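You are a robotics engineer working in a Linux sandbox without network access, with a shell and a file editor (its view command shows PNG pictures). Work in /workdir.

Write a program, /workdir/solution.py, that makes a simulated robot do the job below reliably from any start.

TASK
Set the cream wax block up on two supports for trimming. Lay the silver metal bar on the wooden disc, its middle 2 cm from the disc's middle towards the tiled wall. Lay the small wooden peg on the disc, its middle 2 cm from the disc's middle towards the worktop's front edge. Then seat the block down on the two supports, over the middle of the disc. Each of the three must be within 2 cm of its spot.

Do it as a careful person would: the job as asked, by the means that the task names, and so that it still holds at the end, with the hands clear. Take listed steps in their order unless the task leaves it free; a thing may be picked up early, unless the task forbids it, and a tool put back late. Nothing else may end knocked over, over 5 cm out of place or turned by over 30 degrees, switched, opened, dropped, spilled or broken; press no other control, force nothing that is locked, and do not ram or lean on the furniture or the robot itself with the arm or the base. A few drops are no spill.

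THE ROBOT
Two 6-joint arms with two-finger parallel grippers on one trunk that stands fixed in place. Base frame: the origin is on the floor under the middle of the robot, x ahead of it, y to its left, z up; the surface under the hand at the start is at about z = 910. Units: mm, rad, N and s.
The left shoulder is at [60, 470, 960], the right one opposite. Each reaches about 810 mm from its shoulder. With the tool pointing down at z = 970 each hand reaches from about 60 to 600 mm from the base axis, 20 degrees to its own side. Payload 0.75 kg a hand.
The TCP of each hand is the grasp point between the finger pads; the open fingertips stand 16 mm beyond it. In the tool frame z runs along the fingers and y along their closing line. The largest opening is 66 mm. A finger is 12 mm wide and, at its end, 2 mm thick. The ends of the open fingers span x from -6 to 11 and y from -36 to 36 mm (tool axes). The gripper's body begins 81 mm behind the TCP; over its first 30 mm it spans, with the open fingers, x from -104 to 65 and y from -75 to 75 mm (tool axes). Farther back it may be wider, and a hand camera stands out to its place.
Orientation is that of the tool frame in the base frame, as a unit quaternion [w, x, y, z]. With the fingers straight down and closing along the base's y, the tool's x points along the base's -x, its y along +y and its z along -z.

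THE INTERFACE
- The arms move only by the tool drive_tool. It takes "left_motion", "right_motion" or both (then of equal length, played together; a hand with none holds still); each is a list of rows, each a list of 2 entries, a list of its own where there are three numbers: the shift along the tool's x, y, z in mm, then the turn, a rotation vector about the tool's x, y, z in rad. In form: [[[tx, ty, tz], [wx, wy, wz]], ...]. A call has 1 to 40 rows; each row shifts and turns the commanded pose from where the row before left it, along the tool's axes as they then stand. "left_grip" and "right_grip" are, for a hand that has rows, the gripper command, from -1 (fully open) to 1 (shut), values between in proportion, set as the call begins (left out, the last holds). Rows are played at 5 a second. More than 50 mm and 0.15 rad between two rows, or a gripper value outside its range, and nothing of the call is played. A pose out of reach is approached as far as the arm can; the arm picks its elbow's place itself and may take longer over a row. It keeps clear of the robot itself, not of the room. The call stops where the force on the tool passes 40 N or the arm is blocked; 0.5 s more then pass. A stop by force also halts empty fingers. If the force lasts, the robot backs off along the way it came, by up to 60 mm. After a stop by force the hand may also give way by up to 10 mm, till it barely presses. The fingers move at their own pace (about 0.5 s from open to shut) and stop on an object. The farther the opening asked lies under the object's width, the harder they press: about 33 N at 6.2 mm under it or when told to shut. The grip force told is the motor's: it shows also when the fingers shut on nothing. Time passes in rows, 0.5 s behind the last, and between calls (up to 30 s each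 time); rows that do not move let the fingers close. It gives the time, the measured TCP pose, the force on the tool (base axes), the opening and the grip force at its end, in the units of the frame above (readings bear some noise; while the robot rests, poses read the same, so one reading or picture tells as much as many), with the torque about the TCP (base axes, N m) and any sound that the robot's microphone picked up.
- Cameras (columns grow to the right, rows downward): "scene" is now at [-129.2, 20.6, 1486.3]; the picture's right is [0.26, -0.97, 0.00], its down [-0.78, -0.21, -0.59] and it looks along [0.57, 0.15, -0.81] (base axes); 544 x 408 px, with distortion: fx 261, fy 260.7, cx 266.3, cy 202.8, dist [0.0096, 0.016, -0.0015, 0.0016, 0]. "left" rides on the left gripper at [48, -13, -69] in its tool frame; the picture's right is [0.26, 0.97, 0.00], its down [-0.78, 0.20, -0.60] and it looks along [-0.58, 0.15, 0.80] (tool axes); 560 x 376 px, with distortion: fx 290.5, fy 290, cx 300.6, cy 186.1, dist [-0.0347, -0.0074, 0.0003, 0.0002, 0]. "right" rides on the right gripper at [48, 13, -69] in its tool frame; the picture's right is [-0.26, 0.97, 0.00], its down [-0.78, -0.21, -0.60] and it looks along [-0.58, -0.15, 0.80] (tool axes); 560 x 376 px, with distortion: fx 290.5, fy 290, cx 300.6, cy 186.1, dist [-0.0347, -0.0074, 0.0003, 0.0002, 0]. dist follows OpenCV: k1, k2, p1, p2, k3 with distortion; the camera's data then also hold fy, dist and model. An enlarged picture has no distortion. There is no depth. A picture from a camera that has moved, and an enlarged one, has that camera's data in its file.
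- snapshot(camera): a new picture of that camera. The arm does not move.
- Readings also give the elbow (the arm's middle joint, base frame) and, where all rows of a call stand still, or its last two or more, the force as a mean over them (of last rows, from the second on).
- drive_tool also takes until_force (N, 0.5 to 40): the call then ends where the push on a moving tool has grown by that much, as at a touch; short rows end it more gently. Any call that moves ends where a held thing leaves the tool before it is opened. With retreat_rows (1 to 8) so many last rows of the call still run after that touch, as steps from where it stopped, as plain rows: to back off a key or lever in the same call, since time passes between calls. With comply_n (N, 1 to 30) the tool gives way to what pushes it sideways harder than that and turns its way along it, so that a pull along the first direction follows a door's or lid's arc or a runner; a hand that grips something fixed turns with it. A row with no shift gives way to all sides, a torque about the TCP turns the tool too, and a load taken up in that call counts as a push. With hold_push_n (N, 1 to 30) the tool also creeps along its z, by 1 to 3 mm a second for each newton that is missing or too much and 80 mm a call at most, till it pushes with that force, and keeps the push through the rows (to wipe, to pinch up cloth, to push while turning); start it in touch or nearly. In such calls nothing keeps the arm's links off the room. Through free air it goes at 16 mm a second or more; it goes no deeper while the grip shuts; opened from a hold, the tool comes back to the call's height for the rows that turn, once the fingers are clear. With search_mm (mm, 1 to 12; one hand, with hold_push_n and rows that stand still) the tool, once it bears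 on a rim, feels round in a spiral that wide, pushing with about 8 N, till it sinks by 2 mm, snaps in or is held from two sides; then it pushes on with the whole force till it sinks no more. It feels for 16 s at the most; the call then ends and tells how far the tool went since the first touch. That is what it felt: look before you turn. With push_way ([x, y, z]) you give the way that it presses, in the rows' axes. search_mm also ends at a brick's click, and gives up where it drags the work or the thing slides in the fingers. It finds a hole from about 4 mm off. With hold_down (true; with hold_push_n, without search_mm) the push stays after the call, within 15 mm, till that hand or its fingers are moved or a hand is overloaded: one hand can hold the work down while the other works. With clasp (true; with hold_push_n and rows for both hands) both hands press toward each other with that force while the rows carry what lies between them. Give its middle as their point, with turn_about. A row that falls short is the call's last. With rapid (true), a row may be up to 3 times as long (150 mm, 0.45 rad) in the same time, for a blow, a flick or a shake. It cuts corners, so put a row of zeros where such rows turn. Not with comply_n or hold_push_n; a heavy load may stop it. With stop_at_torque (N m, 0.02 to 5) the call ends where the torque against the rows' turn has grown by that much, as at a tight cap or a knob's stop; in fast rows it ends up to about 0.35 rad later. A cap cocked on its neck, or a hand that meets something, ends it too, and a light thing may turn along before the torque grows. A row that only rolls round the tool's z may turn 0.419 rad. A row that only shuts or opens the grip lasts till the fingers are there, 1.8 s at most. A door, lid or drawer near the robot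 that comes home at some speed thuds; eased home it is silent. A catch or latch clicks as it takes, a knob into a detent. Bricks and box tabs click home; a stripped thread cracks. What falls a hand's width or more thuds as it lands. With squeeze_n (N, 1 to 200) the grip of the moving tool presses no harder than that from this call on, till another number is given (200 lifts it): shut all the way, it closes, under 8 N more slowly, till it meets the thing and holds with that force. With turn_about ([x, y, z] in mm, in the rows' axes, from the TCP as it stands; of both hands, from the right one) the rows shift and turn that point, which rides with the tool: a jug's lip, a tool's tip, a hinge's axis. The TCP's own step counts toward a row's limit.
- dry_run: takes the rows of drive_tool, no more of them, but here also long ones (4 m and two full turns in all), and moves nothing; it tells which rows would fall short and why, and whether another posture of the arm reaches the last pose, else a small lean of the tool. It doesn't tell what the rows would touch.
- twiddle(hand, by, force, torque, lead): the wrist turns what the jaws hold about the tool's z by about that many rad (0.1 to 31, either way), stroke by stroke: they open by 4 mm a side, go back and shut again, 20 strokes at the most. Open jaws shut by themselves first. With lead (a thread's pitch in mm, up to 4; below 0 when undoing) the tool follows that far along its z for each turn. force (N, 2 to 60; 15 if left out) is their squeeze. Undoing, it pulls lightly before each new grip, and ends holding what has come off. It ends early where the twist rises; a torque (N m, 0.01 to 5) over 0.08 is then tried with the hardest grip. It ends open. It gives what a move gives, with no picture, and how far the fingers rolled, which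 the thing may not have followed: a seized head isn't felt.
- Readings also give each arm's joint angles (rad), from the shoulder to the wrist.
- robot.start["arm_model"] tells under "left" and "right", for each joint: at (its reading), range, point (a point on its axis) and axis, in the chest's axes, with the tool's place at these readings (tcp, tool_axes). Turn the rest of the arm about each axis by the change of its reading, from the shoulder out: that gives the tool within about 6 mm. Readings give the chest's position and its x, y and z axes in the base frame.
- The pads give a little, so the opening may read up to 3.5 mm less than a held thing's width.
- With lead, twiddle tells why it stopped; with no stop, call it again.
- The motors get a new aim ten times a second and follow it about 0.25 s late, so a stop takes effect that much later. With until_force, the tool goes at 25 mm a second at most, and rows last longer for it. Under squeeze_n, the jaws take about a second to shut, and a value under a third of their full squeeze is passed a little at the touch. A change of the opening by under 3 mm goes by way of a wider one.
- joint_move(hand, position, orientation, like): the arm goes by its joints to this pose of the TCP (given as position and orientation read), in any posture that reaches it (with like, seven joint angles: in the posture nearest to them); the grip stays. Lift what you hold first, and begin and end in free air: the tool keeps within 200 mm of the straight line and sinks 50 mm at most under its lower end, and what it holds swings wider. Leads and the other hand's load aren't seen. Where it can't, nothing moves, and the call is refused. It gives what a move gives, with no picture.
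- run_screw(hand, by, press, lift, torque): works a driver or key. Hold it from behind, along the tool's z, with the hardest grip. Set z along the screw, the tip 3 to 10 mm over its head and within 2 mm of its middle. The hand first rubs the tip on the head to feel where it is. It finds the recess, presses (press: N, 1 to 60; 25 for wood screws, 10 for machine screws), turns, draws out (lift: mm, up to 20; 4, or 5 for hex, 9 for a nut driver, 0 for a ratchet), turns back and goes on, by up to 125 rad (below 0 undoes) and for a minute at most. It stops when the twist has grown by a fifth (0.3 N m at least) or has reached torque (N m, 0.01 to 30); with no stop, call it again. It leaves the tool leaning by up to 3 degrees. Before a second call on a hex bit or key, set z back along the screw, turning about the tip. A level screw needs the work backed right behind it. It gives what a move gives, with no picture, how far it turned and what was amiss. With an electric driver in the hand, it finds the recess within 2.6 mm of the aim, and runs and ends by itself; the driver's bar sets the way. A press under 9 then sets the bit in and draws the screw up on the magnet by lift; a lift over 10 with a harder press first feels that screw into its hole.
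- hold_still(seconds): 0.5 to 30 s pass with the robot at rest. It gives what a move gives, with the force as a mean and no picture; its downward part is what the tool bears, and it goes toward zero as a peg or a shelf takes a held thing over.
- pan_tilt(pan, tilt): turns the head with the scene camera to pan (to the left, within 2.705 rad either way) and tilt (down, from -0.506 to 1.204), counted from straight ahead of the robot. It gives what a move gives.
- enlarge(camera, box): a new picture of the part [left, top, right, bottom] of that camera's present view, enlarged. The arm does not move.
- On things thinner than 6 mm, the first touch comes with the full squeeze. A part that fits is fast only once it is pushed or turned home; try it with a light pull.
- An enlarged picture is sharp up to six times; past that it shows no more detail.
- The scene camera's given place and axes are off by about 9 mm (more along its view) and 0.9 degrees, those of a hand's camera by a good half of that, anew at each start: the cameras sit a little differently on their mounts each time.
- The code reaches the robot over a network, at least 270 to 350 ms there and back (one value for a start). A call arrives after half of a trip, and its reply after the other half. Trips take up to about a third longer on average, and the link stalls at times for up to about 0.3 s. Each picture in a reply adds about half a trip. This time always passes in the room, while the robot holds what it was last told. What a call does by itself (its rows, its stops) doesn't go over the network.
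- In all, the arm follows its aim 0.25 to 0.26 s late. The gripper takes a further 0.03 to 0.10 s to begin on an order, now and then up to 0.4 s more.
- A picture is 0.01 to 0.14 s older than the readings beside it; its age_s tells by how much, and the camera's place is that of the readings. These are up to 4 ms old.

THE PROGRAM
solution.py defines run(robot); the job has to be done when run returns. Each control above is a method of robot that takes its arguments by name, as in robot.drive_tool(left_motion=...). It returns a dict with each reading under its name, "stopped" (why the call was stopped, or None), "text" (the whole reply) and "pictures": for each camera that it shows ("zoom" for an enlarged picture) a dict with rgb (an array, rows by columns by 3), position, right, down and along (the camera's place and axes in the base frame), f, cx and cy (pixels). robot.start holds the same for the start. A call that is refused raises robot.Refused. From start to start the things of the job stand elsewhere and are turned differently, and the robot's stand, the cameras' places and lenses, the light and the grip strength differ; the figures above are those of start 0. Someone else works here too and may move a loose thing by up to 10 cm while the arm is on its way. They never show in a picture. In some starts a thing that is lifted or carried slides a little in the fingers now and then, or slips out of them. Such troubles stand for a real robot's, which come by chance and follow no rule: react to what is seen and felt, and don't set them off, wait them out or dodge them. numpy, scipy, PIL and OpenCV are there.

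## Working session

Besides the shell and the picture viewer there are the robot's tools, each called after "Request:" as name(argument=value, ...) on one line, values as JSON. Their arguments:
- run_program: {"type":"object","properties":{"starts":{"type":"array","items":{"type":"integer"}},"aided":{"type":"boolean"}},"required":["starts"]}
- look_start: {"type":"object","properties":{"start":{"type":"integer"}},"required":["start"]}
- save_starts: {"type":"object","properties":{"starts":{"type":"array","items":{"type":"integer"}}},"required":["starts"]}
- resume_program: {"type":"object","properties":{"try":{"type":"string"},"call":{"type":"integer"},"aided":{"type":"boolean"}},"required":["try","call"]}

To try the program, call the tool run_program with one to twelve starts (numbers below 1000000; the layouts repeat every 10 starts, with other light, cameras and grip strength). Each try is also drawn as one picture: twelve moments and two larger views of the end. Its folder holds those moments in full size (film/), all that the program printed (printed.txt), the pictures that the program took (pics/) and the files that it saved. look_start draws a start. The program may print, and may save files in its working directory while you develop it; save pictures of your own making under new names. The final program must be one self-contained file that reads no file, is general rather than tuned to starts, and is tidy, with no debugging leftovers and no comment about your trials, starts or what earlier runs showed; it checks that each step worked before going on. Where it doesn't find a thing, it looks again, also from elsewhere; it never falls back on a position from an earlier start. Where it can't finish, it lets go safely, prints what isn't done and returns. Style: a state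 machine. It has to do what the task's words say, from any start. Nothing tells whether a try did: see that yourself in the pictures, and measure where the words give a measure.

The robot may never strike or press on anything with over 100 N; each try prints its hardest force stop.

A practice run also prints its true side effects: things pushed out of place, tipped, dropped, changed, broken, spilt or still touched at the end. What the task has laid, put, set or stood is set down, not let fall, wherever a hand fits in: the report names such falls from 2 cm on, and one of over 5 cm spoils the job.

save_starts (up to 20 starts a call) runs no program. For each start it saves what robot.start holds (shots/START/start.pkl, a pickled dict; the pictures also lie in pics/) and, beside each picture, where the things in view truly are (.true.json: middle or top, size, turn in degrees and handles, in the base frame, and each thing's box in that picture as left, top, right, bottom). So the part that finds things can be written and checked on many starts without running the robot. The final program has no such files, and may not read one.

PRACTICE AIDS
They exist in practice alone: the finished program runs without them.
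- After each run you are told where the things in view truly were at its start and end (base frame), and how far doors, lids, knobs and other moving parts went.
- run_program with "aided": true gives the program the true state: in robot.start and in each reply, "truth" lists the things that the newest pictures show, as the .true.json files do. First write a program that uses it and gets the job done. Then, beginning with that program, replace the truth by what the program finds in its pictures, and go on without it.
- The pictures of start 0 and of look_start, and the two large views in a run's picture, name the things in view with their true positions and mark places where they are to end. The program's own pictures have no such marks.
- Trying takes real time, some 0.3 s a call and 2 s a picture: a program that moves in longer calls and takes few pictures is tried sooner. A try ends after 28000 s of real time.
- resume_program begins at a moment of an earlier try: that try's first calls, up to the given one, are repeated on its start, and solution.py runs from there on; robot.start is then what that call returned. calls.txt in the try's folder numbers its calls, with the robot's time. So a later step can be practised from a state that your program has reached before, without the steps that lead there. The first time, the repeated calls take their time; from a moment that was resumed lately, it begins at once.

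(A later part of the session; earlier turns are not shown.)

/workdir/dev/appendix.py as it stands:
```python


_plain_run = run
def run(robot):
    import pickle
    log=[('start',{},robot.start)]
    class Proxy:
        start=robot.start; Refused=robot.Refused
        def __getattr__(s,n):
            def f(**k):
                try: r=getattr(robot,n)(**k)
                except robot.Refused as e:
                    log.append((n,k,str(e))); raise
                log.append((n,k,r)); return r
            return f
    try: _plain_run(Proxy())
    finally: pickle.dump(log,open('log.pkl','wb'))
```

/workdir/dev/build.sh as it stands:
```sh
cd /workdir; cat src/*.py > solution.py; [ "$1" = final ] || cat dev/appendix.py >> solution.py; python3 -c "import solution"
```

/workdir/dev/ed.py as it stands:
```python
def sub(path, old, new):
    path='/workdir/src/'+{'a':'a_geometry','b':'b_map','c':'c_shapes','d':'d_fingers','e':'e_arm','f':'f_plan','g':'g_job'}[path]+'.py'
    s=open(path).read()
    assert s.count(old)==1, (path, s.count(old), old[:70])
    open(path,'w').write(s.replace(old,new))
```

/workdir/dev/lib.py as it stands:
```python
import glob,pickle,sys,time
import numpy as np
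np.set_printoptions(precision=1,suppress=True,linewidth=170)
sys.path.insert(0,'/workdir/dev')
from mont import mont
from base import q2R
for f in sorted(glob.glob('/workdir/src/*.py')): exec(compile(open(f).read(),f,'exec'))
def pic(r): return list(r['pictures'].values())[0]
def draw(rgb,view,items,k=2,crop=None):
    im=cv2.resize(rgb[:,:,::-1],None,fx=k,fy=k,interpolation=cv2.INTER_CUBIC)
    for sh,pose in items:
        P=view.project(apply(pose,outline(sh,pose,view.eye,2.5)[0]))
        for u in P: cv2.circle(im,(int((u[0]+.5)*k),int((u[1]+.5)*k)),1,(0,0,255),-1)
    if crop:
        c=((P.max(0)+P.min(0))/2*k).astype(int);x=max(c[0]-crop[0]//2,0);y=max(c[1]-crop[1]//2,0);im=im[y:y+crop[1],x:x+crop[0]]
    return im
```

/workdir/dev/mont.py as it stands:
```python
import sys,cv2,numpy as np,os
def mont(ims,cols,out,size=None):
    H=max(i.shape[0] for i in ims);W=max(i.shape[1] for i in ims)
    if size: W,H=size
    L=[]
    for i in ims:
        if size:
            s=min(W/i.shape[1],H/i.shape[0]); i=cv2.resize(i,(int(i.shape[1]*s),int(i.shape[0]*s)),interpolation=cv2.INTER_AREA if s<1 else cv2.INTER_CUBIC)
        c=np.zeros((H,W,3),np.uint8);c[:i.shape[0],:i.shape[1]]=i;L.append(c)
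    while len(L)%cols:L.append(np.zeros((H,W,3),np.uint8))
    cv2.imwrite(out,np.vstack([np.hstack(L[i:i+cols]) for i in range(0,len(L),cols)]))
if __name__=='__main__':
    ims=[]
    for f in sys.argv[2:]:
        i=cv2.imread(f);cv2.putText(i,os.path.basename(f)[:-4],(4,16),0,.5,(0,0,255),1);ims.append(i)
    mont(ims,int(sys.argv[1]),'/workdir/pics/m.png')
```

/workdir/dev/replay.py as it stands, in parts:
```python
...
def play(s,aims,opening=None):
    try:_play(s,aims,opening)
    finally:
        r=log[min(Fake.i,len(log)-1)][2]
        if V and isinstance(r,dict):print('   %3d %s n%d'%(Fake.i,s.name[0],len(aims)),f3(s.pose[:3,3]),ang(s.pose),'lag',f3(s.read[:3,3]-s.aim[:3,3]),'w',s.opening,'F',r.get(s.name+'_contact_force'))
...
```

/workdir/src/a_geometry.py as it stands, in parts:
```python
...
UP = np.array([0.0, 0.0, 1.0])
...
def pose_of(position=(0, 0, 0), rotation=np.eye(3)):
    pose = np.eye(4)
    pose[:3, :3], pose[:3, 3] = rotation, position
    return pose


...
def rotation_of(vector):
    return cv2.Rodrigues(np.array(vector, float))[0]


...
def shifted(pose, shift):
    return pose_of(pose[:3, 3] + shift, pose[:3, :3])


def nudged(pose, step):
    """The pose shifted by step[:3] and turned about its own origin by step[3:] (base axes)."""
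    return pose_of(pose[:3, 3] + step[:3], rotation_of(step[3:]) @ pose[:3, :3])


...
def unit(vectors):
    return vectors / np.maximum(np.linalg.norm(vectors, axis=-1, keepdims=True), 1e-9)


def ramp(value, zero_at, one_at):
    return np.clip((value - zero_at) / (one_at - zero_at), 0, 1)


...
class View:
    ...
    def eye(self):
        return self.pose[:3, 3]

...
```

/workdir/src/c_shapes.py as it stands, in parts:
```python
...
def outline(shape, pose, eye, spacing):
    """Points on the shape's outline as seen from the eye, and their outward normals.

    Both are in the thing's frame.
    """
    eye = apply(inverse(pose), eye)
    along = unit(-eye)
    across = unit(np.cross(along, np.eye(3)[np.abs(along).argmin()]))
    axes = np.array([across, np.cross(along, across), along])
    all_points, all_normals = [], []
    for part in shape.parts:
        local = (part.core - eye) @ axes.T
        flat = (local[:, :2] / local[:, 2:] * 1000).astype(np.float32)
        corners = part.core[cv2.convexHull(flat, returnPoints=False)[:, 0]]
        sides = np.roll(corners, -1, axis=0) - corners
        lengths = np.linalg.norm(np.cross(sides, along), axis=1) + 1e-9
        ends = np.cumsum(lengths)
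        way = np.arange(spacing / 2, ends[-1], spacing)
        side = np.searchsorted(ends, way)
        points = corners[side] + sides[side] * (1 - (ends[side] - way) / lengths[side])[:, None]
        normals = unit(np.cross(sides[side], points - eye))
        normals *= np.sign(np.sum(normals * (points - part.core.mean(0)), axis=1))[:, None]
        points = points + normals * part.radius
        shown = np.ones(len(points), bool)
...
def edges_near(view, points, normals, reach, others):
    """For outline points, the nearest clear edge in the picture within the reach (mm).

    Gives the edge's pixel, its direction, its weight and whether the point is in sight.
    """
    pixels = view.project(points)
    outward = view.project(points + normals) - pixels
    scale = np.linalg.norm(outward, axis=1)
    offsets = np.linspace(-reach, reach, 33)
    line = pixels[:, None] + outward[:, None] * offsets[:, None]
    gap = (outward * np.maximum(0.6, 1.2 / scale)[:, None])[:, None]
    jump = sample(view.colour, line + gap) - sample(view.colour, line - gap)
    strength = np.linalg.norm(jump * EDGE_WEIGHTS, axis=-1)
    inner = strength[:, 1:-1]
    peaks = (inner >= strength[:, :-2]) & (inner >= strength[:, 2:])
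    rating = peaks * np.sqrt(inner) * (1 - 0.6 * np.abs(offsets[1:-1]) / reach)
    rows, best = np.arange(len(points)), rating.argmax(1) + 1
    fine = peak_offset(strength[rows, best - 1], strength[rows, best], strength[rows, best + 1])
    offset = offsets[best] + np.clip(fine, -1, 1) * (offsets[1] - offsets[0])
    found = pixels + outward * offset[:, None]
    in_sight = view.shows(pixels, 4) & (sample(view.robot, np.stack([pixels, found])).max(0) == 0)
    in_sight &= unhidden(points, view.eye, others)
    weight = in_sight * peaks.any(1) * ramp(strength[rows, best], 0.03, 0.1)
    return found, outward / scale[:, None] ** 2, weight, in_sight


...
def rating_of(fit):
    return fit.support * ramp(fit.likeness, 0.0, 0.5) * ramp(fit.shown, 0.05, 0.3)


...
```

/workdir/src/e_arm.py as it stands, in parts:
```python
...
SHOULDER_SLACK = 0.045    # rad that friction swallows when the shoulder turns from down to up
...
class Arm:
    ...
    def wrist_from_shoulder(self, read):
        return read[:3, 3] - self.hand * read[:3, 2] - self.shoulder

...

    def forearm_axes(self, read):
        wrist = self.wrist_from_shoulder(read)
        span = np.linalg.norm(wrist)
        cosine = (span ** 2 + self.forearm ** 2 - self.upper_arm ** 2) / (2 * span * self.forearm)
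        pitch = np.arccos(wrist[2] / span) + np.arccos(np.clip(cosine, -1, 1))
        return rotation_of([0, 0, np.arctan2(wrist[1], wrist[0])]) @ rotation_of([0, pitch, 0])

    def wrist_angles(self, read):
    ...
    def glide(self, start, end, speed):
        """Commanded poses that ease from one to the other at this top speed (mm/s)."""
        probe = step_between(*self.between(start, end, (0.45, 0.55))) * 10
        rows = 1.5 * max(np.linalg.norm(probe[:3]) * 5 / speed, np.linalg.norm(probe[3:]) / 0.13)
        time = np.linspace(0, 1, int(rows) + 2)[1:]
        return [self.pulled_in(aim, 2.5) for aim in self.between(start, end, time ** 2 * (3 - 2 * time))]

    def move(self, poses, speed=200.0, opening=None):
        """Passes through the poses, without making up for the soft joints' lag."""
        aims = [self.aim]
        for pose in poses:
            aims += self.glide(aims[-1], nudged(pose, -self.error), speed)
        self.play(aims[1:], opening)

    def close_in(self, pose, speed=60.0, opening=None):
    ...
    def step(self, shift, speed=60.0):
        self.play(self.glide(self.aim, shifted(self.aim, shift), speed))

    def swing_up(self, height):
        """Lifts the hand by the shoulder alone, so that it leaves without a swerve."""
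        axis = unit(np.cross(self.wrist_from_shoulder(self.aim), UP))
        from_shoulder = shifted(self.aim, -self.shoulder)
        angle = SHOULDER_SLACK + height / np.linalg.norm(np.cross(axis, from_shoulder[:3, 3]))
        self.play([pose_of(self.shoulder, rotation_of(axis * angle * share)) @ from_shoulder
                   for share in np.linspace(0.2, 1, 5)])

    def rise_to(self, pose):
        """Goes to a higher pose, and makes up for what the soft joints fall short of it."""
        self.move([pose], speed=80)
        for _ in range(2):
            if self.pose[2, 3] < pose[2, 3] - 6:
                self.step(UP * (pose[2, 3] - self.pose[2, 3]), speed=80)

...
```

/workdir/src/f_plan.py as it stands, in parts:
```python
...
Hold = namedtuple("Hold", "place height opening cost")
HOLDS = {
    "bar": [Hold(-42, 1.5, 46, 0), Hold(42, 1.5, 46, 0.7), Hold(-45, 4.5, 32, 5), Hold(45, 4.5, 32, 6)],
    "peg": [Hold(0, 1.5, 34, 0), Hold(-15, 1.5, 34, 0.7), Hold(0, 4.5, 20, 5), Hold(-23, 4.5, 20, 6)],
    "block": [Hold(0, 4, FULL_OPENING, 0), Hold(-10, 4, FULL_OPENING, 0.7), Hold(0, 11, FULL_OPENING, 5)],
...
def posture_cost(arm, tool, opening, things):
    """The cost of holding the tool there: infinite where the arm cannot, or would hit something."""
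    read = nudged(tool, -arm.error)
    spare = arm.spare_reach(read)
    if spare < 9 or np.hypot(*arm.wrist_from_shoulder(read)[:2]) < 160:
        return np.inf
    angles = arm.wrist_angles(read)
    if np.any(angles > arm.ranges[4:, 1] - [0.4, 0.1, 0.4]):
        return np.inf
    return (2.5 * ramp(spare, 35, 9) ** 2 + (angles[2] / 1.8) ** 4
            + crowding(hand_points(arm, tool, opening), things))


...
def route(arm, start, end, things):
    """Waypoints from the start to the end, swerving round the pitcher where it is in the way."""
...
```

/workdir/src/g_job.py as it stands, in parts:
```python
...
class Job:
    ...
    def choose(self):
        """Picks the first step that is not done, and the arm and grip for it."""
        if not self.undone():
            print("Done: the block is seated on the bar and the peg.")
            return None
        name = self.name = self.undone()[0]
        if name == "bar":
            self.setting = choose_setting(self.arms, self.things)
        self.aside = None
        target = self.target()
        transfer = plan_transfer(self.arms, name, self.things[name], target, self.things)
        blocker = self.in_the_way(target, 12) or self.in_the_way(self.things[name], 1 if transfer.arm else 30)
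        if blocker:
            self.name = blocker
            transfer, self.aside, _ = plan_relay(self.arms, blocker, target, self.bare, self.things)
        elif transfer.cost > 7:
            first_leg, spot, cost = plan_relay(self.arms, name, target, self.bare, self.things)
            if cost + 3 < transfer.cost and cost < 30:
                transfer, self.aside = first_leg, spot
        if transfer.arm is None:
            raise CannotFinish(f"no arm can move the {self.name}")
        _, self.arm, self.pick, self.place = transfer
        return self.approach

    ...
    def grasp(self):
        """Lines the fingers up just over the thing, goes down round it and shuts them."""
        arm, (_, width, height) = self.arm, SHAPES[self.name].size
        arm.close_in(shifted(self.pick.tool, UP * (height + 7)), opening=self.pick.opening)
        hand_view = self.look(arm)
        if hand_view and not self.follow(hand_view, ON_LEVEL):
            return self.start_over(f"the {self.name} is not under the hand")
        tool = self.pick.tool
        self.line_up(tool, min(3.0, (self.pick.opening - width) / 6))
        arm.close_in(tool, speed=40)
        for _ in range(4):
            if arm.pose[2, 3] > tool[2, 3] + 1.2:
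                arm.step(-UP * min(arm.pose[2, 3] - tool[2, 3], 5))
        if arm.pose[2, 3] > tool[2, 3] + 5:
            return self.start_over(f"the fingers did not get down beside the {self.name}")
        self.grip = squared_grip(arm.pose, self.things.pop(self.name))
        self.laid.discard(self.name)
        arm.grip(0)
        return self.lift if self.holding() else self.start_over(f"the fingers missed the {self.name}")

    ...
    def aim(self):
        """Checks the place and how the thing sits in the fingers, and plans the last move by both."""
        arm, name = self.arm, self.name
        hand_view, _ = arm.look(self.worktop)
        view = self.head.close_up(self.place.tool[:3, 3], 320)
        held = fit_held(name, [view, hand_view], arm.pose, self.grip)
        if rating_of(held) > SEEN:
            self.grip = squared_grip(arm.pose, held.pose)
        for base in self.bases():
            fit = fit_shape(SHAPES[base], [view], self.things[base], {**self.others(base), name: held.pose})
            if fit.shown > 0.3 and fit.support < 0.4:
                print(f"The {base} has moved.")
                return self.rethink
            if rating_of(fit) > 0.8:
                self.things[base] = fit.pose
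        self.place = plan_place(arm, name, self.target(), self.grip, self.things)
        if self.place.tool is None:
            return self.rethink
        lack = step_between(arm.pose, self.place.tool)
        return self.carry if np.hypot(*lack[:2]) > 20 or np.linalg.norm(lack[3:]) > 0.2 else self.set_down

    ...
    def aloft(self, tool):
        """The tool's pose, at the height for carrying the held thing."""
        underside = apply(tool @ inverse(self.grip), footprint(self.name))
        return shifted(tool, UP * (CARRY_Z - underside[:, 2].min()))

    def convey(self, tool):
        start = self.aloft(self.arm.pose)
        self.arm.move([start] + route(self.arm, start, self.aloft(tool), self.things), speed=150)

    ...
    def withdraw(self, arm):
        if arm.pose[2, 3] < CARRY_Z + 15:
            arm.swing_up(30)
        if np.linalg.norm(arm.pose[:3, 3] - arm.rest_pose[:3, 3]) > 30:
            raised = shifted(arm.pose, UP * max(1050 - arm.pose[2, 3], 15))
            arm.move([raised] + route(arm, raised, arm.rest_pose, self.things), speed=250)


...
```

```bash
cd /workdir && python3 dev/replay.py runs/007_start24 -v | cut -c1-170 | sed -n '10,200p'
```

```text
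    18 r n10 [275.2 -451.1 1094.3] (h2 l-2 r-2) lag [3.7 -0.1 -2.6] w 66.0 F [11.5, 1.4, 6.5]
18 t30 find 
18 t30 choose disc[596.5 164.9 910.0]0 bar[498.9 -64.3 910.0]93 peg[290.0 32.0 910.0]91 block[355.4 237.3 910.0]1 pitcher[516.0 369.3 910.0]-0
18 t30 approach bar left pick [493.4 -20.6 933.4] (h-87 l28 r9) place [611.5 209.4 944.6] (h-85 l28 r3) aside=False
    19 l n22 [488.3 16.1 982.1] (h-87 l28 r9) lag [2.3 1.3 0.6] w 66.0 F [9.9, -8.0, 6.4]
    21 look l 152 [4.9 14.5 -1.3] [2.5 -3.5 -2.0]
    21 confirm bar [497.6 -64.7 911.0] yaw 91 tilt 5 d [-0.2 1.3 1.0] sup 0.85 shown 1.00 like 0.95
21 t54 grasp 
    22 l n6 [492.0 -18.6 953.6] (h-88 l30 r10) lag [2.1 3.1 1.9] w 45.9 F [-23.8, 24.1, -5.8]
    23 look l 85 [4.4 14.1 -1.6] [2.4 -3.7 -1.9]
    23 confirm bar [498.2 -67.1 911.1] yaw 92 tilt 5 d [-2.4 -0.5 -0.0] sup 0.82 shown 1.00 like 0.78
    24 l n1 [490.9 -24.2 953.4] (h-89 l30 r10) lag [1.2 1.5 2.0] w 45.9 F [-23.5, 24.2, -6.1]
    25 l n5 [493.0 -24.2 936.2] (h-88 l30 r11) lag [1.4 0.0 6.2] w 45.9 F [-3.1, 1.8, 3.4]
    26 l n1 [493.8 -24.8 933.9] (h-88 l30 r11) lag [2.2 -0.6 8.1] w 46.2 F [7.7, -6.3, 10.7]
    27 l n1 [494.2 -24.8 933.8] (h-88 l30 r11) lag [2.6 -0.6 9.9] w 46.2 F [16.0, -12.3, 15.0]
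    28 l n1 [494.3 -24.8 933.8] (h-88 l30 r11) lag [2.7 -0.6 11.7] w 46.2 F [15.1, -14.1, 16.4]
    29 l n1 [494.2 -24.7 933.8] (h-88 l30 r11) lag [2.6 -0.5 13.5] w 46.2 F [16.2, -14.2, 16.8]
    30 l n2 [494.0 -26.0 932.6] (h-88 l31 r11) lag [2.4 -1.8 12.3] w 21.8 F [8.8, -8.1, 11.1]
30 t68 lift 
    31 l n5 [493.4 -25.2 934.7] (h-88 l31 r11) lag [1.0 -0.2 -23.4] w 21.1 F [27.2, -26.7, 1.7]
    32 l n3 [492.8 -27.1 981.8] (h-88 l31 r11) lag [-1.2 -1.1 0.8] w 21.1 F [-24.0, 23.7, -7.2]
32 t71 carry 
    33 l n15 [503.3 -5.6 962.8] (h-88 l29 r9) lag [0.0 0.0 0.0] w 21.1 F [-26.5, 22.5, -6.5]
Stopped in 'carry': stopped in row 6 (left hand): the force on the tool passed its limit at 40 N (the readings are from after the stop); the commanded pose is now the mea
33 t73 recover 
33 t73 lift 
    34 l n5 [503.4 -6.6 969.7] (h-88 l29 r9) lag [1.1 -1.9 -30.5] w 21.1 F [-3.8, 2.7, -8.8]
    35 l n2 [503.1 -6.3 979.0] (h-88 l29 r9) lag [-0.2 -0.7 -1.4] w 21.1 F [-24.8, 22.8, -8.9]
35 t76 carry 
    36 l n14 [514.6 19.5 954.6] (h-88 l27 r7) lag [0.0 0.0 0.0] w 21.1 F [-22.2, 18.3, -4.5]
Stopped in 'carry': stopped in row 6 (left hand): the force on the tool passed its limit at 40 N (the readings are from after the stop); the commanded pose is now the mea
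36 t78 recover 
36 t78 lift 
    37 l n5 [514.4 16.2 969.9] (h-88 l29 r8) lag [0.0 0.0 0.0] w 21.1 F [1.5, -2.5, 1.1]
Stopped in 'lift': stopped in row 5 (left hand): the force on the tool passed its limit at 40 N (the readings are from after the stop); the commanded pose is now the meas
37 t81 recover 
37 t81 lift 
    38 l n2 [512.9 16.4 987.0] (h-89 l29 r8) lag [-1.5 0.2 6.2] w 21.1 F [-26.6, 22.7, -8.5]
38 t82 carry 
    39 l n12 [522.1 39.1 962.1] (h-89 l27 r6) lag [0.0 0.0 0.0] w 21.1 F [-22.4, 16.7, -5.5]
Stopped in 'carry': stopped in row 5 (left hand): the force on the tool passed its limit at 40 N (the readings are from after the stop); the commanded pose is now the mea
39 t84 recover 
39 t84 lift 
    40 l n5 [524.3 37.1 977.3] (h-88 l28 r8) lag [3.2 -2.8 -21.3] w 21.1 F [28.1, -21.6, 4.9]
    41 l n2 [522.3 38.2 988.0] (h-88 l28 r7) lag [0.2 -0.9 5.5] w 21.1 F [-26.9, 21.8, -8.6]
41 t87 carry 
    42 l n11 [610.6 206.4 985.1] (h-85 l29 r3) lag [-0.9 -3.0 4.1] w 21.1 F [-32.8, 10.0, -9.3]
42 t90 aim 
    43 look l 163 [1.0 17.6 -4.5] [3.3 -2.5 -1.5]
    44 fit_held bar [611.9 172.1 958.2] yaw -85 tilt 2 d [-3.4 -0.4 1.6] sup 0.93 shown 0.81 like 0.94
    44 aim disc [596.3 164.8 910.0] yaw 0 tilt 0 d [-0.2 -0.1 0.0] sup 1.00 shown 0.82 like 1.00
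44 t90 set_down [611.7 203.9 946.8] (h-85 l29 r3)
    45 l n6 [613.2 206.0 953.0] (h-85 l29 r3) lag [1.2 -1.0 1.6] w 21.1 F [14.1, -4.0, 6.3]
    46 l n3 [613.5 204.5 947.4] (h-85 l30 r3) lag [3.0 -0.4 3.2] w 21.1 F [30.0, -7.2, 12.4]
    47 l n2 [613.6 204.0 947.4] (h-85 l30 r3) lag [3.1 -0.9 6.7] w 21.1 F [29.3, -7.5, 14.9]
    48 l n2 [612.3 202.8 947.2] (h-85 l30 r3) lag [1.8 -2.1 6.5] w 34.0 F [-14.4, 4.1, -1.2]
    49 l n5 [611.2 203.5 979.5] (h-85 l31 r6) lag [2.0 -1.8 -18.6] w 34.0 F [36.3, -11.6, 5.4]
    50 l n24 [257.0 475.7 1092.6] (h-2 l3 r2) lag [-4.0 -1.9 -2.8] w 34.0 F [-9.1, -0.7, -11.4]
50 t106 check 
    51 confirm disc [596.1 164.6 910.0] yaw 0 tilt 0 d [-0.1 -0.2 0.0] sup 1.00 shown 0.81 like 0.95
    51 confirm bar [611.3 164.5 924.0] yaw -86 tilt 0 d [0.4 -7.3 -0.0] sup 0.97 shown 1.00 like 0.75
51 t106 choose disc[596.1 164.6 910.0]0 peg[290.0 32.0 910.0]91 block[355.4 237.3 910.0]1 pitcher[516.0 369.3 910.0]-0 bar[611.3 164.5 924.0]-86
51 t106 approach peg left pick [290.0 32.6 929.9] (h-89 l22 r0) place [574.1 164.1 944.3] (h-86 l22 r6) aside=False
    52 l n21 [291.1 62.6 986.1] (h-89 l23 r1) lag [1.8 -1.9 8.2] w 66.0 F [1.9, -2.2, 7.0]
    54 look l 159 [4.8 11.0 -0.4] [1.4 -3.7 -2.9]
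    54 confirm peg [290.3 31.9 909.9] yaw 91 tilt 2 d [-0.1 -0.3 -0.1] sup 1.00 shown 1.00 like 1.00
54 t112 grasp 
    55 l n7 [288.3 34.5 943.6] (h-89 l22 r2) lag [1.4 0.7 3.5] w 34.0 F [-7.0, 13.3, -0.2]
    56 look l 66 [4.8 10.1 -0.2] [1.2 -3.5 -3.2]
    56 confirm peg [290.4 31.8 909.9] yaw 91 tilt 2 d [-0.1 -0.1 -0.0] sup 1.00 shown 1.00 like 1.00
    57 l n3 [290.8 28.8 934.0] (h-89 l22 r2) lag [3.3 -2.4 7.2] w 34.0 F [-0.8, 3.0, 4.8]
    58 l n1 [291.6 27.7 931.5] (h-89 l22 r3) lag [4.1 -3.5 9.0] w 34.0 F [2.2, -2.6, 6.7]
    59 l n1 [291.7 27.9 929.7] (h-89 l22 r3) lag [4.2 -3.3 8.9] w 34.0 F [2.0, -1.7, 6.0]
    60 l n2 [287.6 27.0 929.2] (h-89 l22 r2) lag [0.1 -4.2 8.4] w 8.8 F [0.3, 1.1, 9.0]
60 t125 lift 
    61 l n5 [288.9 26.4 939.1] (h-89 l23 r3) lag [0.6 -3.6 -12.2] w 8.8 F [10.0, -17.3, -1.5]
    62 l n3 [289.0 26.6 960.5] (h-89 l21 r2) lag [1.4 -0.4 -14.6] w 8.8 F [-1.4, 4.4, -8.4]
    63 l n2 [288.5 25.6 972.0] (h-89 l20 r2) lag [0.9 -1.4 -17.8] w 8.8 F [-0.2, 0.4, -9.1]
63 t130 carry 
    64 l n17 [573.2 160.4 979.8] (h-86 l22 r6) lag [-0.8 -3.6 4.4] w 8.8 F [-29.9, 13.3, -7.7]
64 t134 aim 
    65 look l 143 [2.2 17.1 -2.6] [3.1 -2.6 -1.9]
    66 fit_held peg [572.7 172.1 958.6] yaw -84 tilt 5 d [0.1 0.1 1.2] sup 0.98 shown 0.58 like 1.00
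    66 aim disc [596.4 164.6 910.0] yaw 0 tilt 0 d [0.2 -0.0 0.0] sup 1.00 shown 0.77 like 1.00
    66 aim bar [613.5 164.7 924.0] yaw -88 tilt 0 d [-0.0 2.2 -0.0] sup 0.95 shown 0.68 like 0.68
66 t134 set_down [574.6 160.5 943.0] (h-88 l23 r6)
    67 l n6 [575.5 159.4 956.9] (h-88 l22 r7) lag [0.8 -4.4 9.9] w 8.8 F [5.1, -3.2, 6.7]
    68 l n5 [575.7 159.8 944.2] (h-88 l23 r6) lag [1.9 -5.1 12.1] w 8.8 F [20.3, -9.6, 16.2]
    69 l n2 [576.1 159.5 944.1] (h-88 l24 r6) lag [2.3 -5.4 15.5] w 8.8 F [20.1, -9.0, 17.8]
    70 l n2 [577.9 160.0 945.2] (h-87 l24 r7) lag [4.1 -4.9 16.6] w 21.4 F [15.4, -7.2, 12.4]
    71 l n5 [576.1 162.0 966.5] (h-88 l24 r8) lag [2.3 -2.9 -19.2] w 21.8 F [20.5, -9.9, 0.0]
    72 l n22 [263.4 474.6 1094.6] (h-2 l3 r2) lag [1.2 -2.5 -2.7] w 21.8 F [10.3, -1.8, 5.1]
72 t150 check 
    73 confirm disc [595.1 164.6 910.0] yaw 0 tilt 0 d [-1.3 -0.0 0.0] sup 1.00 shown 0.85 like 1.00
    73 confirm bar [610.8 164.5 924.0] yaw -85 tilt 0 d [0.1 -2.7 -0.0] sup 0.97 shown 1.00 like 0.75
    73 confirm peg [576.5 162.6 924.0] yaw -88 tilt 0 d [0.2 -1.6 -0.0] sup 0.94 shown 1.00 like 1.00
73 t150 choose disc[595.1 164.6 910.0]0 block[355.4 237.3 910.0]1 pitcher[516.0 369.3 910.0]-0 bar[610.8 164.5 924.0]-85 peg[576.5 162.6 924.0]-88
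73 t150 approach block left pick [353.5 237.2 932.6] (h1 l28 r-0) place [589.0 164.7 959.2] (h-85 l28 r7) aside=False
    74 l n12 [318.8 233.6 987.8] (h1 l29 r-1) lag [1.1 -2.9 7.2] w 66.0 F [1.7, -0.4, 7.8]
    76 look l 239 [6.9 10.9 5.5] [2.6 -2.6 -3.3]
    76 confirm block [355.9 237.0 909.7] yaw 1 tilt 1 d [0.5 -0.3 -0.3] sup 0.94 shown 0.93 like 0.98
76 t154 grasp 
    77 l n6 [354.0 237.6 967.8] (h1 l28 r-1) lag [0.2 -3.8 6.5] w 66.0 F [-1.2, -0.1, 4.4]
    78 look l 147 [6.1 11.5 5.0] [2.7 -2.3 -3.6]
    78 confirm block [356.1 237.2 909.7] yaw 1 tilt 1 d [0.2 0.2 -0.0] sup 0.95 shown 0.72 like 0.82
    79 l n7 [356.1 237.6 934.1] (h1 l28 r-1) lag [1.5 -5.0 7.3] w 66.0 F [-0.9, -1.3, 5.5]
    80 l n1 [356.3 237.2 932.7] (h1 l28 r-1) lag [1.7 -5.4 7.7] w 66.0 F [0.2, -3.0, 7.5]
    81 l n2 [356.6 237.6 932.3] (h1 l28 r-1) lag [2.0 -5.0 7.3] w 55.1 F [-3.2, 1.8, 5.7]
81 t164 lift 
    82 l n5 [356.6 237.3 943.6] (h1 l29 r-3) lag [0.8 -3.9 -6.0] w 55.1 F [10.2, -14.0, -1.8]
    83 l n3 [356.5 237.9 967.4] (h1 l27 r-0) lag [-0.1 0.3 -11.1] w 55.1 F [2.2, 0.4, -11.4]
    84 l n2 [356.2 237.5 977.8] (h1 l27 r0) lag [-0.4 -0.1 -11.9] w 55.1 F [2.1, -0.4, -10.8]
84 t168 carry 
    85 l n21 [587.2 161.5 983.2] (h-85 l28 r7) lag [-1.8 -3.3 1.9] w 55.1 F [-28.4, 10.4, -7.3]
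85 t173 aim 
    86 look l 67 [1.2 16.9 -3.5] [3.3 -2.8 -2.0]
    87 fit_held block [586.2 165.9 953.0] yaw -83 tilt 9 d [1.7 0.3 1.2] sup 0.96 shown 0.81 like 1.00
    87 aim disc [595.1 164.6 910.0] yaw 0 tilt 0 d [-0.1 0.0 0.0] sup 0.99 shown 0.63 like 1.00
    87 aim bar [610.9 164.4 924.0] yaw -86 tilt 0 d [0.1 0.1 -0.0] sup 0.98 shown 0.21 like 0.75
    87 aim peg [576.6 162.7 924.0] yaw -87 tilt 0 d [-0.1 0.1 -0.0] sup 0.85 shown 0.60 like 1.00
87 t173 set_down [589.2 164.2 958.4] (h-85 l27 r7)
    88 l n3 [589.4 164.3 965.9] (h-85 l28 r7) lag [-0.9 -3.0 1.3] w 55.1 F [-29.8, 12.2, -7.1]
    89 l n3 [591.2 163.3 963.5] (h-86 l28 r8) lag [1.1 -3.9 7.5] w 55.1 F [5.1, -2.6, 5.9]
    90 l n2 [590.8 163.2 958.9] (h-86 l28 r7) lag [0.7 -4.0 6.4] w 55.1 F [11.4, -5.7, 7.8]
    91 l n2 [591.2 162.7 958.7] (h-86 l28 r7) lag [1.1 -4.5 9.7] w 55.1 F [-1.7, 0.2, 5.1]
    92 l n2 [592.1 163.7 957.4] (h-86 l28 r8) lag [2.0 -3.5 8.4] w 66.0 F [-5.1, 2.0, 0.7]
    93 l n5 [590.5 164.9 986.7] (h-86 l29 r10) lag [2.2 -3.1 -19.9] w 66.0 F [29.4, -13.3, 3.7]
    94 l n22 [261.9 475.1 1092.0] (h-2 l3 r2) lag [0.7 -1.8 -4.4] w 66.0 F [8.9, -2.4, 2.5]
94 t189 check 
    95 confirm disc [595.1 164.6 910.0] yaw 0 tilt 0 d [0.1 -0.0 0.0] sup 1.00 shown 0.61 like 1.00
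    95 confirm block [593.6 161.1 935.5] yaw -85 tilt 4 d [0.1 -0.5 -0.0] sup 0.99 shown 1.00 like 0.98
    95 confirm bar [610.4 164.1 924.0] yaw -85 tilt 0 d [0.4 -0.4 -0.0] sup 0.98 shown 0.29 like 0.75
    95 confirm peg [576.8 162.0 924.0] yaw -88 tilt 0 d [0.7 0.2 -0.0] sup 0.86 shown 0.47 like 0.50
95 t189 choose disc[595.1 164.6 910.0]0 pitcher[516.0 369.3 910.0]-0 bar[610.4 164.1 924.0]-85 peg[576.8 162.0 924.0]-88 block[593.6 161.1 935.5]-85
Done: the block is seated on the bar and the peg.
```

```bash
cd /workdir && python3 dev/replay.py runs/007_start21 -v 2>&1 | cut -c1-170 | sed -n '10,24p'; python3 dev/replay.py runs/007_start22 | cut -c1-170;  python3 dev/mont.py 3 $(ls runs/007_start21/pics/*.png | tail -3)
```

```text
    14 l n10 [254.9 475.9 1104.1] (h3 l-3 r-2) lag [1.5 0.5 -1.0] w 66.0 F [9.6, -2.4, 5.3]
    15 r n12 [309.3 -172.7 1088.6] (h45 l1 r0) lag [-0.7 -2.7 3.6] w 66.0 F [-8.3, -10.4, -9.6]
    17 look r 486 [-2.2 18.8 -3.7] [1.6 -1.3 3.9]
    18 r n10 [260.9 -441.4 1092.1] (h4 l1 r3) lag [3.2 -0.1 -4.2] w 66.0 F [9.7, 1.7, 4.6]
18 t29 find 
18 t29 choose disc[639.8 231.3 910.0]0 bar[440.4 14.9 910.0]91 peg[456.8 126.0 910.0]91 block[476.1 230.5 910.0]1 pitcher[671.7 399.3 910.0]-0
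18 t29 approach bar left pick [441.0 -22.7 929.9] (h-89 l40 r0) place [664.9 196.3 945.7] (h-75 l40 r12) aside=False
    19 l n23 [441.3 21.7 982.9] (h-89 l40 r0) lag [1.0 2.1 5.0] w 66.0 F [2.3, -1.5, 4.8]
    21 look l 237 [-0.4 20.0 9.1] [-2.7 3.4 3.8]
    21 confirm bar [440.1 14.7 910.6] yaw 92 tilt 2 d [-0.2 0.3 0.6] sup 0.95 shown 1.00 like 1.00
21 t60 grasp 
    22 l n8 [438.7 -22.1 944.0] (h-88 l38 r1) lag [-0.8 2.9 -1.0] w 45.9 F [-15.3, 17.0, -1.8]
    23 look l 89 [0.6 19.6 8.4] [-2.6 3.5 4.0]
Traceback (most recent call last):
  File "/workdir/dev/replay.py", line 60, in <module>
    13 look l 469 [-8.0 1.6 -5.3] [3.7 -1.8 -1.8]
18 t27 choose disc[594.9 178.0 910.0]0 bar[437.4 13.7 910.0]92 peg[376.0 47.8 910.0]90 block[346.5 265.0 910.0]-0 pitcher[512.5 442.8 910.0]-0
18 t27 approach bar left pick [435.9 56.3 929.9] (h-88 l22 r0) place [606.2 221.5 944.4] (h-80 l22 r3) aside=False
    21 look l 106 [-4.8 4.6 -5.8] [3.2 -1.9 -2.8]
    23 look l 30 [-5.8 4.3 -5.8] [3.2 -1.9 -3.0]
    33 look l 86 [-6.0 2.8 -5.5] [3.6 -0.7 -1.8]
    34 fit_held bar [614.2 180.8 959.1] yaw -80 tilt 2 d [-2.0 -0.4 1.5] sup 0.92 shown 0.88 like 0.98
    34 aim disc [594.5 177.9 910.0] yaw -0 tilt 0 d [-0.4 -0.2 -0.0] sup 1.00 shown 0.88 like 1.00
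34 t69 set_down [606.6 217.4 942.7] (h-80 l23 r3)
41 t83 choose disc[594.7 177.7 910.0]-0 peg[376.0 47.8 910.0]90 block[346.5 265.0 910.0]-0 pitcher[512.5 442.8 910.0]-0 bar[613.3 178.8 924.0]-81
41 t83 approach peg left pick [376.0 48.4 929.9] (h-90 l22 r0) place [574.8 176.7 943.9] (h-81 l22 r0) aside=False
    44 look l 150 [-4.3 4.9 -5.3] [3.1 -2.1 -2.9]
    46 look l 46 [-4.8 4.9 -5.3] [3.1 -2.2 -3.1]
    56 look l 67 [-5.7 3.3 -5.6] [3.6 -1.0 -1.9]
    57 fit_held peg [573.3 177.3 958.7] yaw -80 tilt 1 d [-1.6 0.2 1.2] sup 0.99 shown 0.64 like 1.00
    57 aim disc [594.7 177.8 910.0] yaw -0 tilt 0 d [0.0 0.1 -0.0] sup 1.00 shown 0.72 like 1.00
    57 aim bar [615.5 179.2 924.0] yaw -84 tilt 0 d [-0.1 2.3 -0.0] sup 0.88 shown 0.71 like 0.75
57 t107 set_down [574.2 173.3 942.8] (h-84 l22 r3)
66 t123 choose disc[592.8 177.1 910.0]-0 block[346.5 265.0 910.0]-0 pitcher[512.5 442.8 910.0]-0 bar[612.0 178.1 924.0]-81 peg[571.9 177.1 924.0]-84
66 t123 approach block left pick [345.9 265.0 932.4] (h-0 l22 r-0) place [587.8 175.0 959.0] (h-81 l22 r6) aside=False
    69 look l 227 [1.7 4.5 1.3] [4.5 -1.1 -2.3]
    71 look l 158 [1.0 3.8 0.9] [4.5 -0.9 -2.6]
    79 look l 34 [-5.5 2.7 -5.4] [3.7 -0.9 -2.2]
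    80 fit_held block [582.3 175.1 952.8] yaw -81 tilt 7 d [0.5 0.4 0.3] sup 0.95 shown 0.67 like 1.00
    80 aim disc [592.7 177.1 910.0] yaw -0 tilt 0 d [-0.1 -0.0 -0.0] sup 1.00 shown 0.61 like 1.00
    80 aim bar [611.6 178.0 924.0] yaw -81 tilt 0 d [0.0 -0.4 -0.0] sup 1.00 shown 0.21 like 0.69
    80 aim peg [572.1 175.9 924.0] yaw -84 tilt 0 d [1.2 0.1 -0.0] sup 0.92 shown 0.56 like 1.00
80 t144 set_down [588.2 172.3 959.0] (h-81 l22 r6)
88 t159 choose disc[592.9 177.1 910.0]0 pitcher[512.5 442.8 910.0]-0 bar[611.8 177.9 924.0]-81 peg[572.9 174.4 924.0]-84 block[592.4 172.4 935.4]-81
Done: the block is seated on the bar and the peg.
```

View /workdir/pics/m.png

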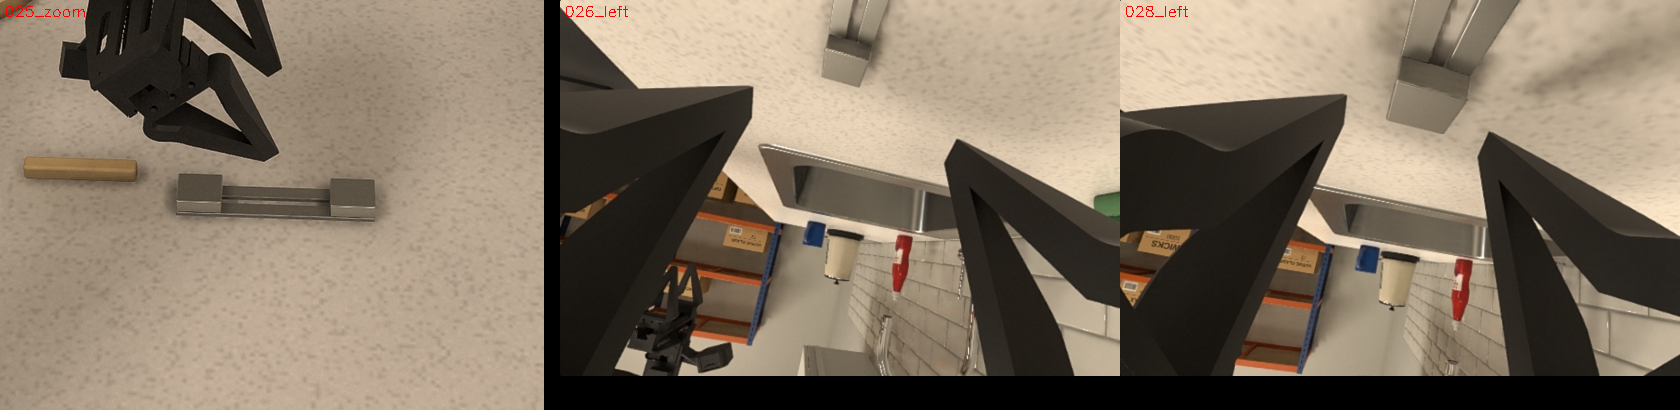

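```bash
cd /workdir && PYTHONPATH=dev python3 - <<'EOF'
from ed import sub
sub('c','''    along = unit(-eye)
    across = unit(np.cross(along, np.eye(3)[np.abs(along).argmin()]))
    axes = np.array([across, np.cross(along, across), along])
    all_points, all_normals = [], []
    for part in shape.parts:
        local = (part.core - eye) @ axes.T
''','''    all_points, all_normals = [], []
    for part in shape.parts:
        along = unit(np.clip(eye, part.core.min(0), part.core.max(0)) - eye - 1e-6)
        across = unit(np.cross(along, np.eye(3)[np.abs(along).argmin()]))
        local = (part.core - eye) @ np.array([across, np.cross(along, across), along]).T
''')
sub('c','''        lengths = np.linalg.norm(np.cross(sides, along), axis=1) + 1e-9''','''        lengths = np.linalg.norm(np.cross(sides, unit(corners + sides / 2 - eye)), axis=1) + 1e-9''')
sub('c','''    scale = np.linalg.norm(outward, axis=1)
''','''    scale = np.maximum(np.linalg.norm(outward, axis=1), 1e-3)
''')
sub('e','''    def forearm_axes(self, read):
        wrist = self.wrist_from_shoulder(read)
        span = np.linalg.norm(wrist)
        cosine = (span ** 2 + self.forearm ** 2 - self.upper_arm ** 2) / (2 * span * self.forearm)
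        pitch = np.arccos(wrist[2] / span) + np.arccos(np.clip(cosine, -1, 1))
        return rotation_of([0, 0, np.arctan2(wrist[1], wrist[0])]) @ rotation_of([0, pitch, 0])
''','''    def link_angles(self, read):
        """The arm's bearing, and the upper arm's and the forearm's angles from the vertical."""
        wrist = self.wrist_from_shoulder(read)
        span, links = np.linalg.norm(wrist), np.array([self.upper_arm, self.forearm])
        bends = np.arccos(np.clip((span ** 2 + links ** 2 - links[::-1] ** 2) / (2 * span * links), -1, 1))
        return np.arctan2(wrist[1], wrist[0]), *(np.arccos(wrist[2] / span) + bends * [-1, 1])

    def forearm_axes(self, read):
        bearing, _, pitch = self.link_angles(read)
        return rotation_of([0, 0, bearing]) @ rotation_of([0, pitch, 0])

    def swung_up(self, read, angle):
        """The pose, with the shoulder alone turned upward by the angle."""
        axis = unit(np.cross(self.wrist_from_shoulder(read), UP))
        return pose_of(self.shoulder, rotation_of(axis * angle)) @ shifted(read, -self.shoulder)
''')
sub('e','''    def move(self, poses, speed=200.0, opening=None):
        """Passes through the poses, without making up for the soft joints' lag."""
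        aims = [self.aim]
        for pose in poses:
            aims += self.glide(aims[-1], nudged(pose, -self.error), speed)
        self.play(aims[1:], opening)
''','''    def aims_through(self, poses, speed):
        aims = [self.aim]
        for pose in poses:
            aims += self.glide(aims[-1], nudged(pose, -self.error), speed)
        return aims[1:]

    def move(self, poses, speed=200.0, opening=None):
        """Passes through the poses, without making up for the soft joints' lag."""
        self.play(self.aims_through(poses, speed), opening)

    def move_without_sag(self, poses, speed):
        """Passes through the poses, leading the shoulder wherever it has to turn upward."""
        aims = self.aims_through(poses, speed)
        rising = np.diff([self.link_angles(aim)[1] for aim in aims + aims[-1:]]) < 0
        self.play([self.swung_up(aim, 0.75 * SHOULDER_SLACK * lead) for aim, lead in zip(aims, rising)])
''')
sub('e','''        axis = unit(np.cross(self.wrist_from_shoulder(self.aim), UP))
        from_shoulder = shifted(self.aim, -self.shoulder)
        angle = SHOULDER_SLACK + height / np.linalg.norm(np.cross(axis, from_shoulder[:3, 3]))
        self.play([pose_of(self.shoulder, rotation_of(axis * angle * share)) @ from_shoulder
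                   for share in np.linspace(0.2, 1, 5)])
''','''        angle = SHOULDER_SLACK + height / np.linalg.norm(self.aim[:3, 3] - self.shoulder)
        self.play([self.swung_up(self.aim, angle * share) for share in np.linspace(0.2, 1, 5)])
''')
sub('e','''        self.move([pose], speed=80)''','''        self.move_without_sag([pose], speed=80)''')
sub('e','np.linalg.norm(probe[3:]) / 0.13)','np.linalg.norm(probe[3:]) / 0.11)')
sub('f','2.5 * ramp(spare, 35, 9) ** 2','5 * ramp(spare, 50, 9) ** 2')
sub('f','[Hold(-42, 1.5, 46, 0), Hold(42, 1.5, 46, 0.7)','[Hold(-42, 2.5, 46, 0), Hold(42, 2.5, 46, 0.7)')
sub('f','[Hold(0, 1.5, 34, 0), Hold(-15, 1.5, 34, 0.7)','[Hold(0, 2.5, 34, 0), Hold(-15, 2.5, 34, 0.7)')
sub('g','''        self.arm.move([start] + route(self.arm, start, self.aloft(tool), self.things), speed=150)''',
'''        self.arm.move_without_sag([start] + route(self.arm, start, self.aloft(tool), self.things), speed=130)''')
sub('g','''            if fit.shown > 0.3 and fit.support < 0.4:
                print(f"The {base} has moved.")
                return self.rethink
            if rating_of(fit) > 0.8:
                self.things[base] = fit.pose
''','''            shift = np.linalg.norm(fit.pose[:3, 3] - self.things[base][:3, 3])
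            if fit.shown > 0.3 and (fit.support < 0.4 or fit.support > 0.8 and shift > 4):
                print(f"The {base} has moved.")
                return self.rethink
''')
sub('g','''        for _ in range(4):
            if arm.pose[2, 3] > tool[2, 3] + 1.2:
                arm.step(-UP * min(arm.pose[2, 3] - tool[2, 3], 5))
''','''        for slack in (1.0, 1.5, 2.0, 3.0):
            if arm.pose[2, 3] > tool[2, 3] + slack:
                arm.step(-UP * min(arm.pose[2, 3] - tool[2, 3], 5))
''')
sub('g','elif transfer.cost > 7:','elif transfer.cost > 6:')
sub('g','speed=250)','speed=230)')
EOF
sh dev/build.sh && python3 dev/layouts.py 0 1 2 3 4 5 6 7 8 9 | cut -c1-120
```

```text
0 yaw Setting(yaw=100, shift=array([0., 0., 0.])) 1.5s
    bar 1.4 left -41 pick (h-90 l22 r0) 93 place (h-80 l22 r3) 41 pit 91 1 0.0s
    peg 1.0 left 1 pick (h-90 l16 r0) 224 place (h-80 l16 r3) 41 pit 143 1 0.0s
    block 1.2 left 1 pick (h-0 l22 r0) 155 place (h-80 l22 r6) 44 pit 64 1 0.1s
1 yaw Setting(yaw=110, shift=array([0., 0., 0.])) 3.5s
    bar 8.7 left 45 pick (h-90 l40 r0) 52 place (h-70 l40 r12) 20 pit 29 1 0.1s
    peg 3.5 left 1 pick (h-90 l22 r0) 90 place (h-70 l22 r9) 31 pit 29 1 0.1s
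    block 3.7 left 2 pick (h-0 l28 r0) 164 place (h-70 l28 r13) 35 pit 28 1 0.1s
2 yaw Setting(yaw=100, shift=array([0., 0., 0.])) 1.9s
    bar 2.3 left -40 pick (h-90 l28 r-0) 87 place (h-80 l28 r6) 43 pit 61 1 0.1s
    peg 1.6 left 1 pick (h-90 l22 r0) 107 place (h-80 l22 r6) 44 pit 92 1 0.1s
    block 2.1 left 2 pick (h-0 l28 r0) 284 place (h-80 l28 r6) 38 pit 83 1 0.1s
3 yaw Setting(yaw=90, shift=array([0., 0., 0.])) 0.2s
    bar 0.5 left -42 pick (h-90 l8 r3) 44 place (h-90 l8 r0) 77 pit 60 1 0.0s
    peg 3.8 left 3 pick (h-90 l40 r3) 38 place (h-90 l40 r0) 154 pit 57 1 0.1s
    block 0.1 left 0 pick (h-0 l-0 r0) 258 place (h-90 l0 r3) 60 pit 68 1 0.0s
4 yaw Setting(yaw=105, shift=array([0., 0., 0.])) 2.3s
    bar 13.4 left -40 pick (h-90 l28 r12) 19 place (h-75 l28 r-3) 24 pit 12 1 0.1s
    peg 1.5 left 2 pick (h-90 l28 r-0) 159 place (h-75 l28 r3) 47 pit 48 1 0.1s
    block 2.2 left 2 pick (h-0 l28 r0) 254 place (h-75 l28 r10) 44 pit 53 3 0.1s
5 yaw Setting(yaw=90, shift=array([0., 0., 0.])) 0.7s
    bar 1.9 right -40 pick (h90 l28 r0) 124 place (h90 l28 r-3) 49 pit 180 1 0.1s
    peg 1.7 right 2 pick (h90 l28 r0) 198 place (h90 l28 r-3) 47 pit 152 1 0.1s
    block 0.7 left 1 pick (h-0 l16 r0) 115 place (h-90 l16 r3) 45 pit 101 1 0.0s
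6 yaw Setting(yaw=100, shift=array([0., 0., 0.])) 1.9s
    bar 2.1 left -40 pick (h-90 l28 r-0) 60 place (h-80 l28 r6) 45 pit 47 1 0.1s
    peg 1.7 left 2 pick (h-90 l28 r-0) 235 place (h-80 l28 r3) 46 pit 68 1 0.1s
    block 2.2 left 2 pick (h-0 l28 r0) 170 place (h-80 l28 r9) 43 pit 72 1 0.1s
7 yaw Setting(yaw=85, shift=array([0., 0., 0.])) 1.6s
    bar 2.1 right -41 pick (h90 l22 r0) 280 place (h85 l22 r-6) 40 pit 283 1 0.1s
    peg 1.3 right 1 pick (h90 l22 r0) 122 place (h85 l22 r-3) 45 pit 239 1 0.1s
    block 1.9 right 1 pick (h-0 l22 r0) 102 place (h85 l22 r-9) 44 pit 194 1 0.1s
8 yaw Setting(yaw=90, shift=array([0., 0., 0.])) 0.9s
    bar 1.0 left -41 pick (h-90 l22 r0) 56 place (h-90 l22 r0) 48 pit 103 1 0.0s
    peg 0.7 left 1 pick (h-90 l16 r0) 182 place (h-90 l16 r0) 49 pit 116 1 0.0s
    block 0.7 left 1 pick (h-0 l16 r0) 177 place (h-90 l16 r6) 49 pit 33 1 0.0s
9 yaw Setting(yaw=95, shift=array([0., 0., 0.])) 1.1s
    bar 4.7 right -39 pick (h90 l40 r0) 59 place (h95 l40 r-6) 32 pit 261 1 0.1s
    peg 4.2 right 3 pick (h90 l40 r0) 163 place (h95 l40 r-6) 38 pit 237 1 0.1s
    block 1.0 left 1 pick (h-0 l22 r0) 116 place (h-85 l22 r3) 43 pit 48 1 0.1s
```

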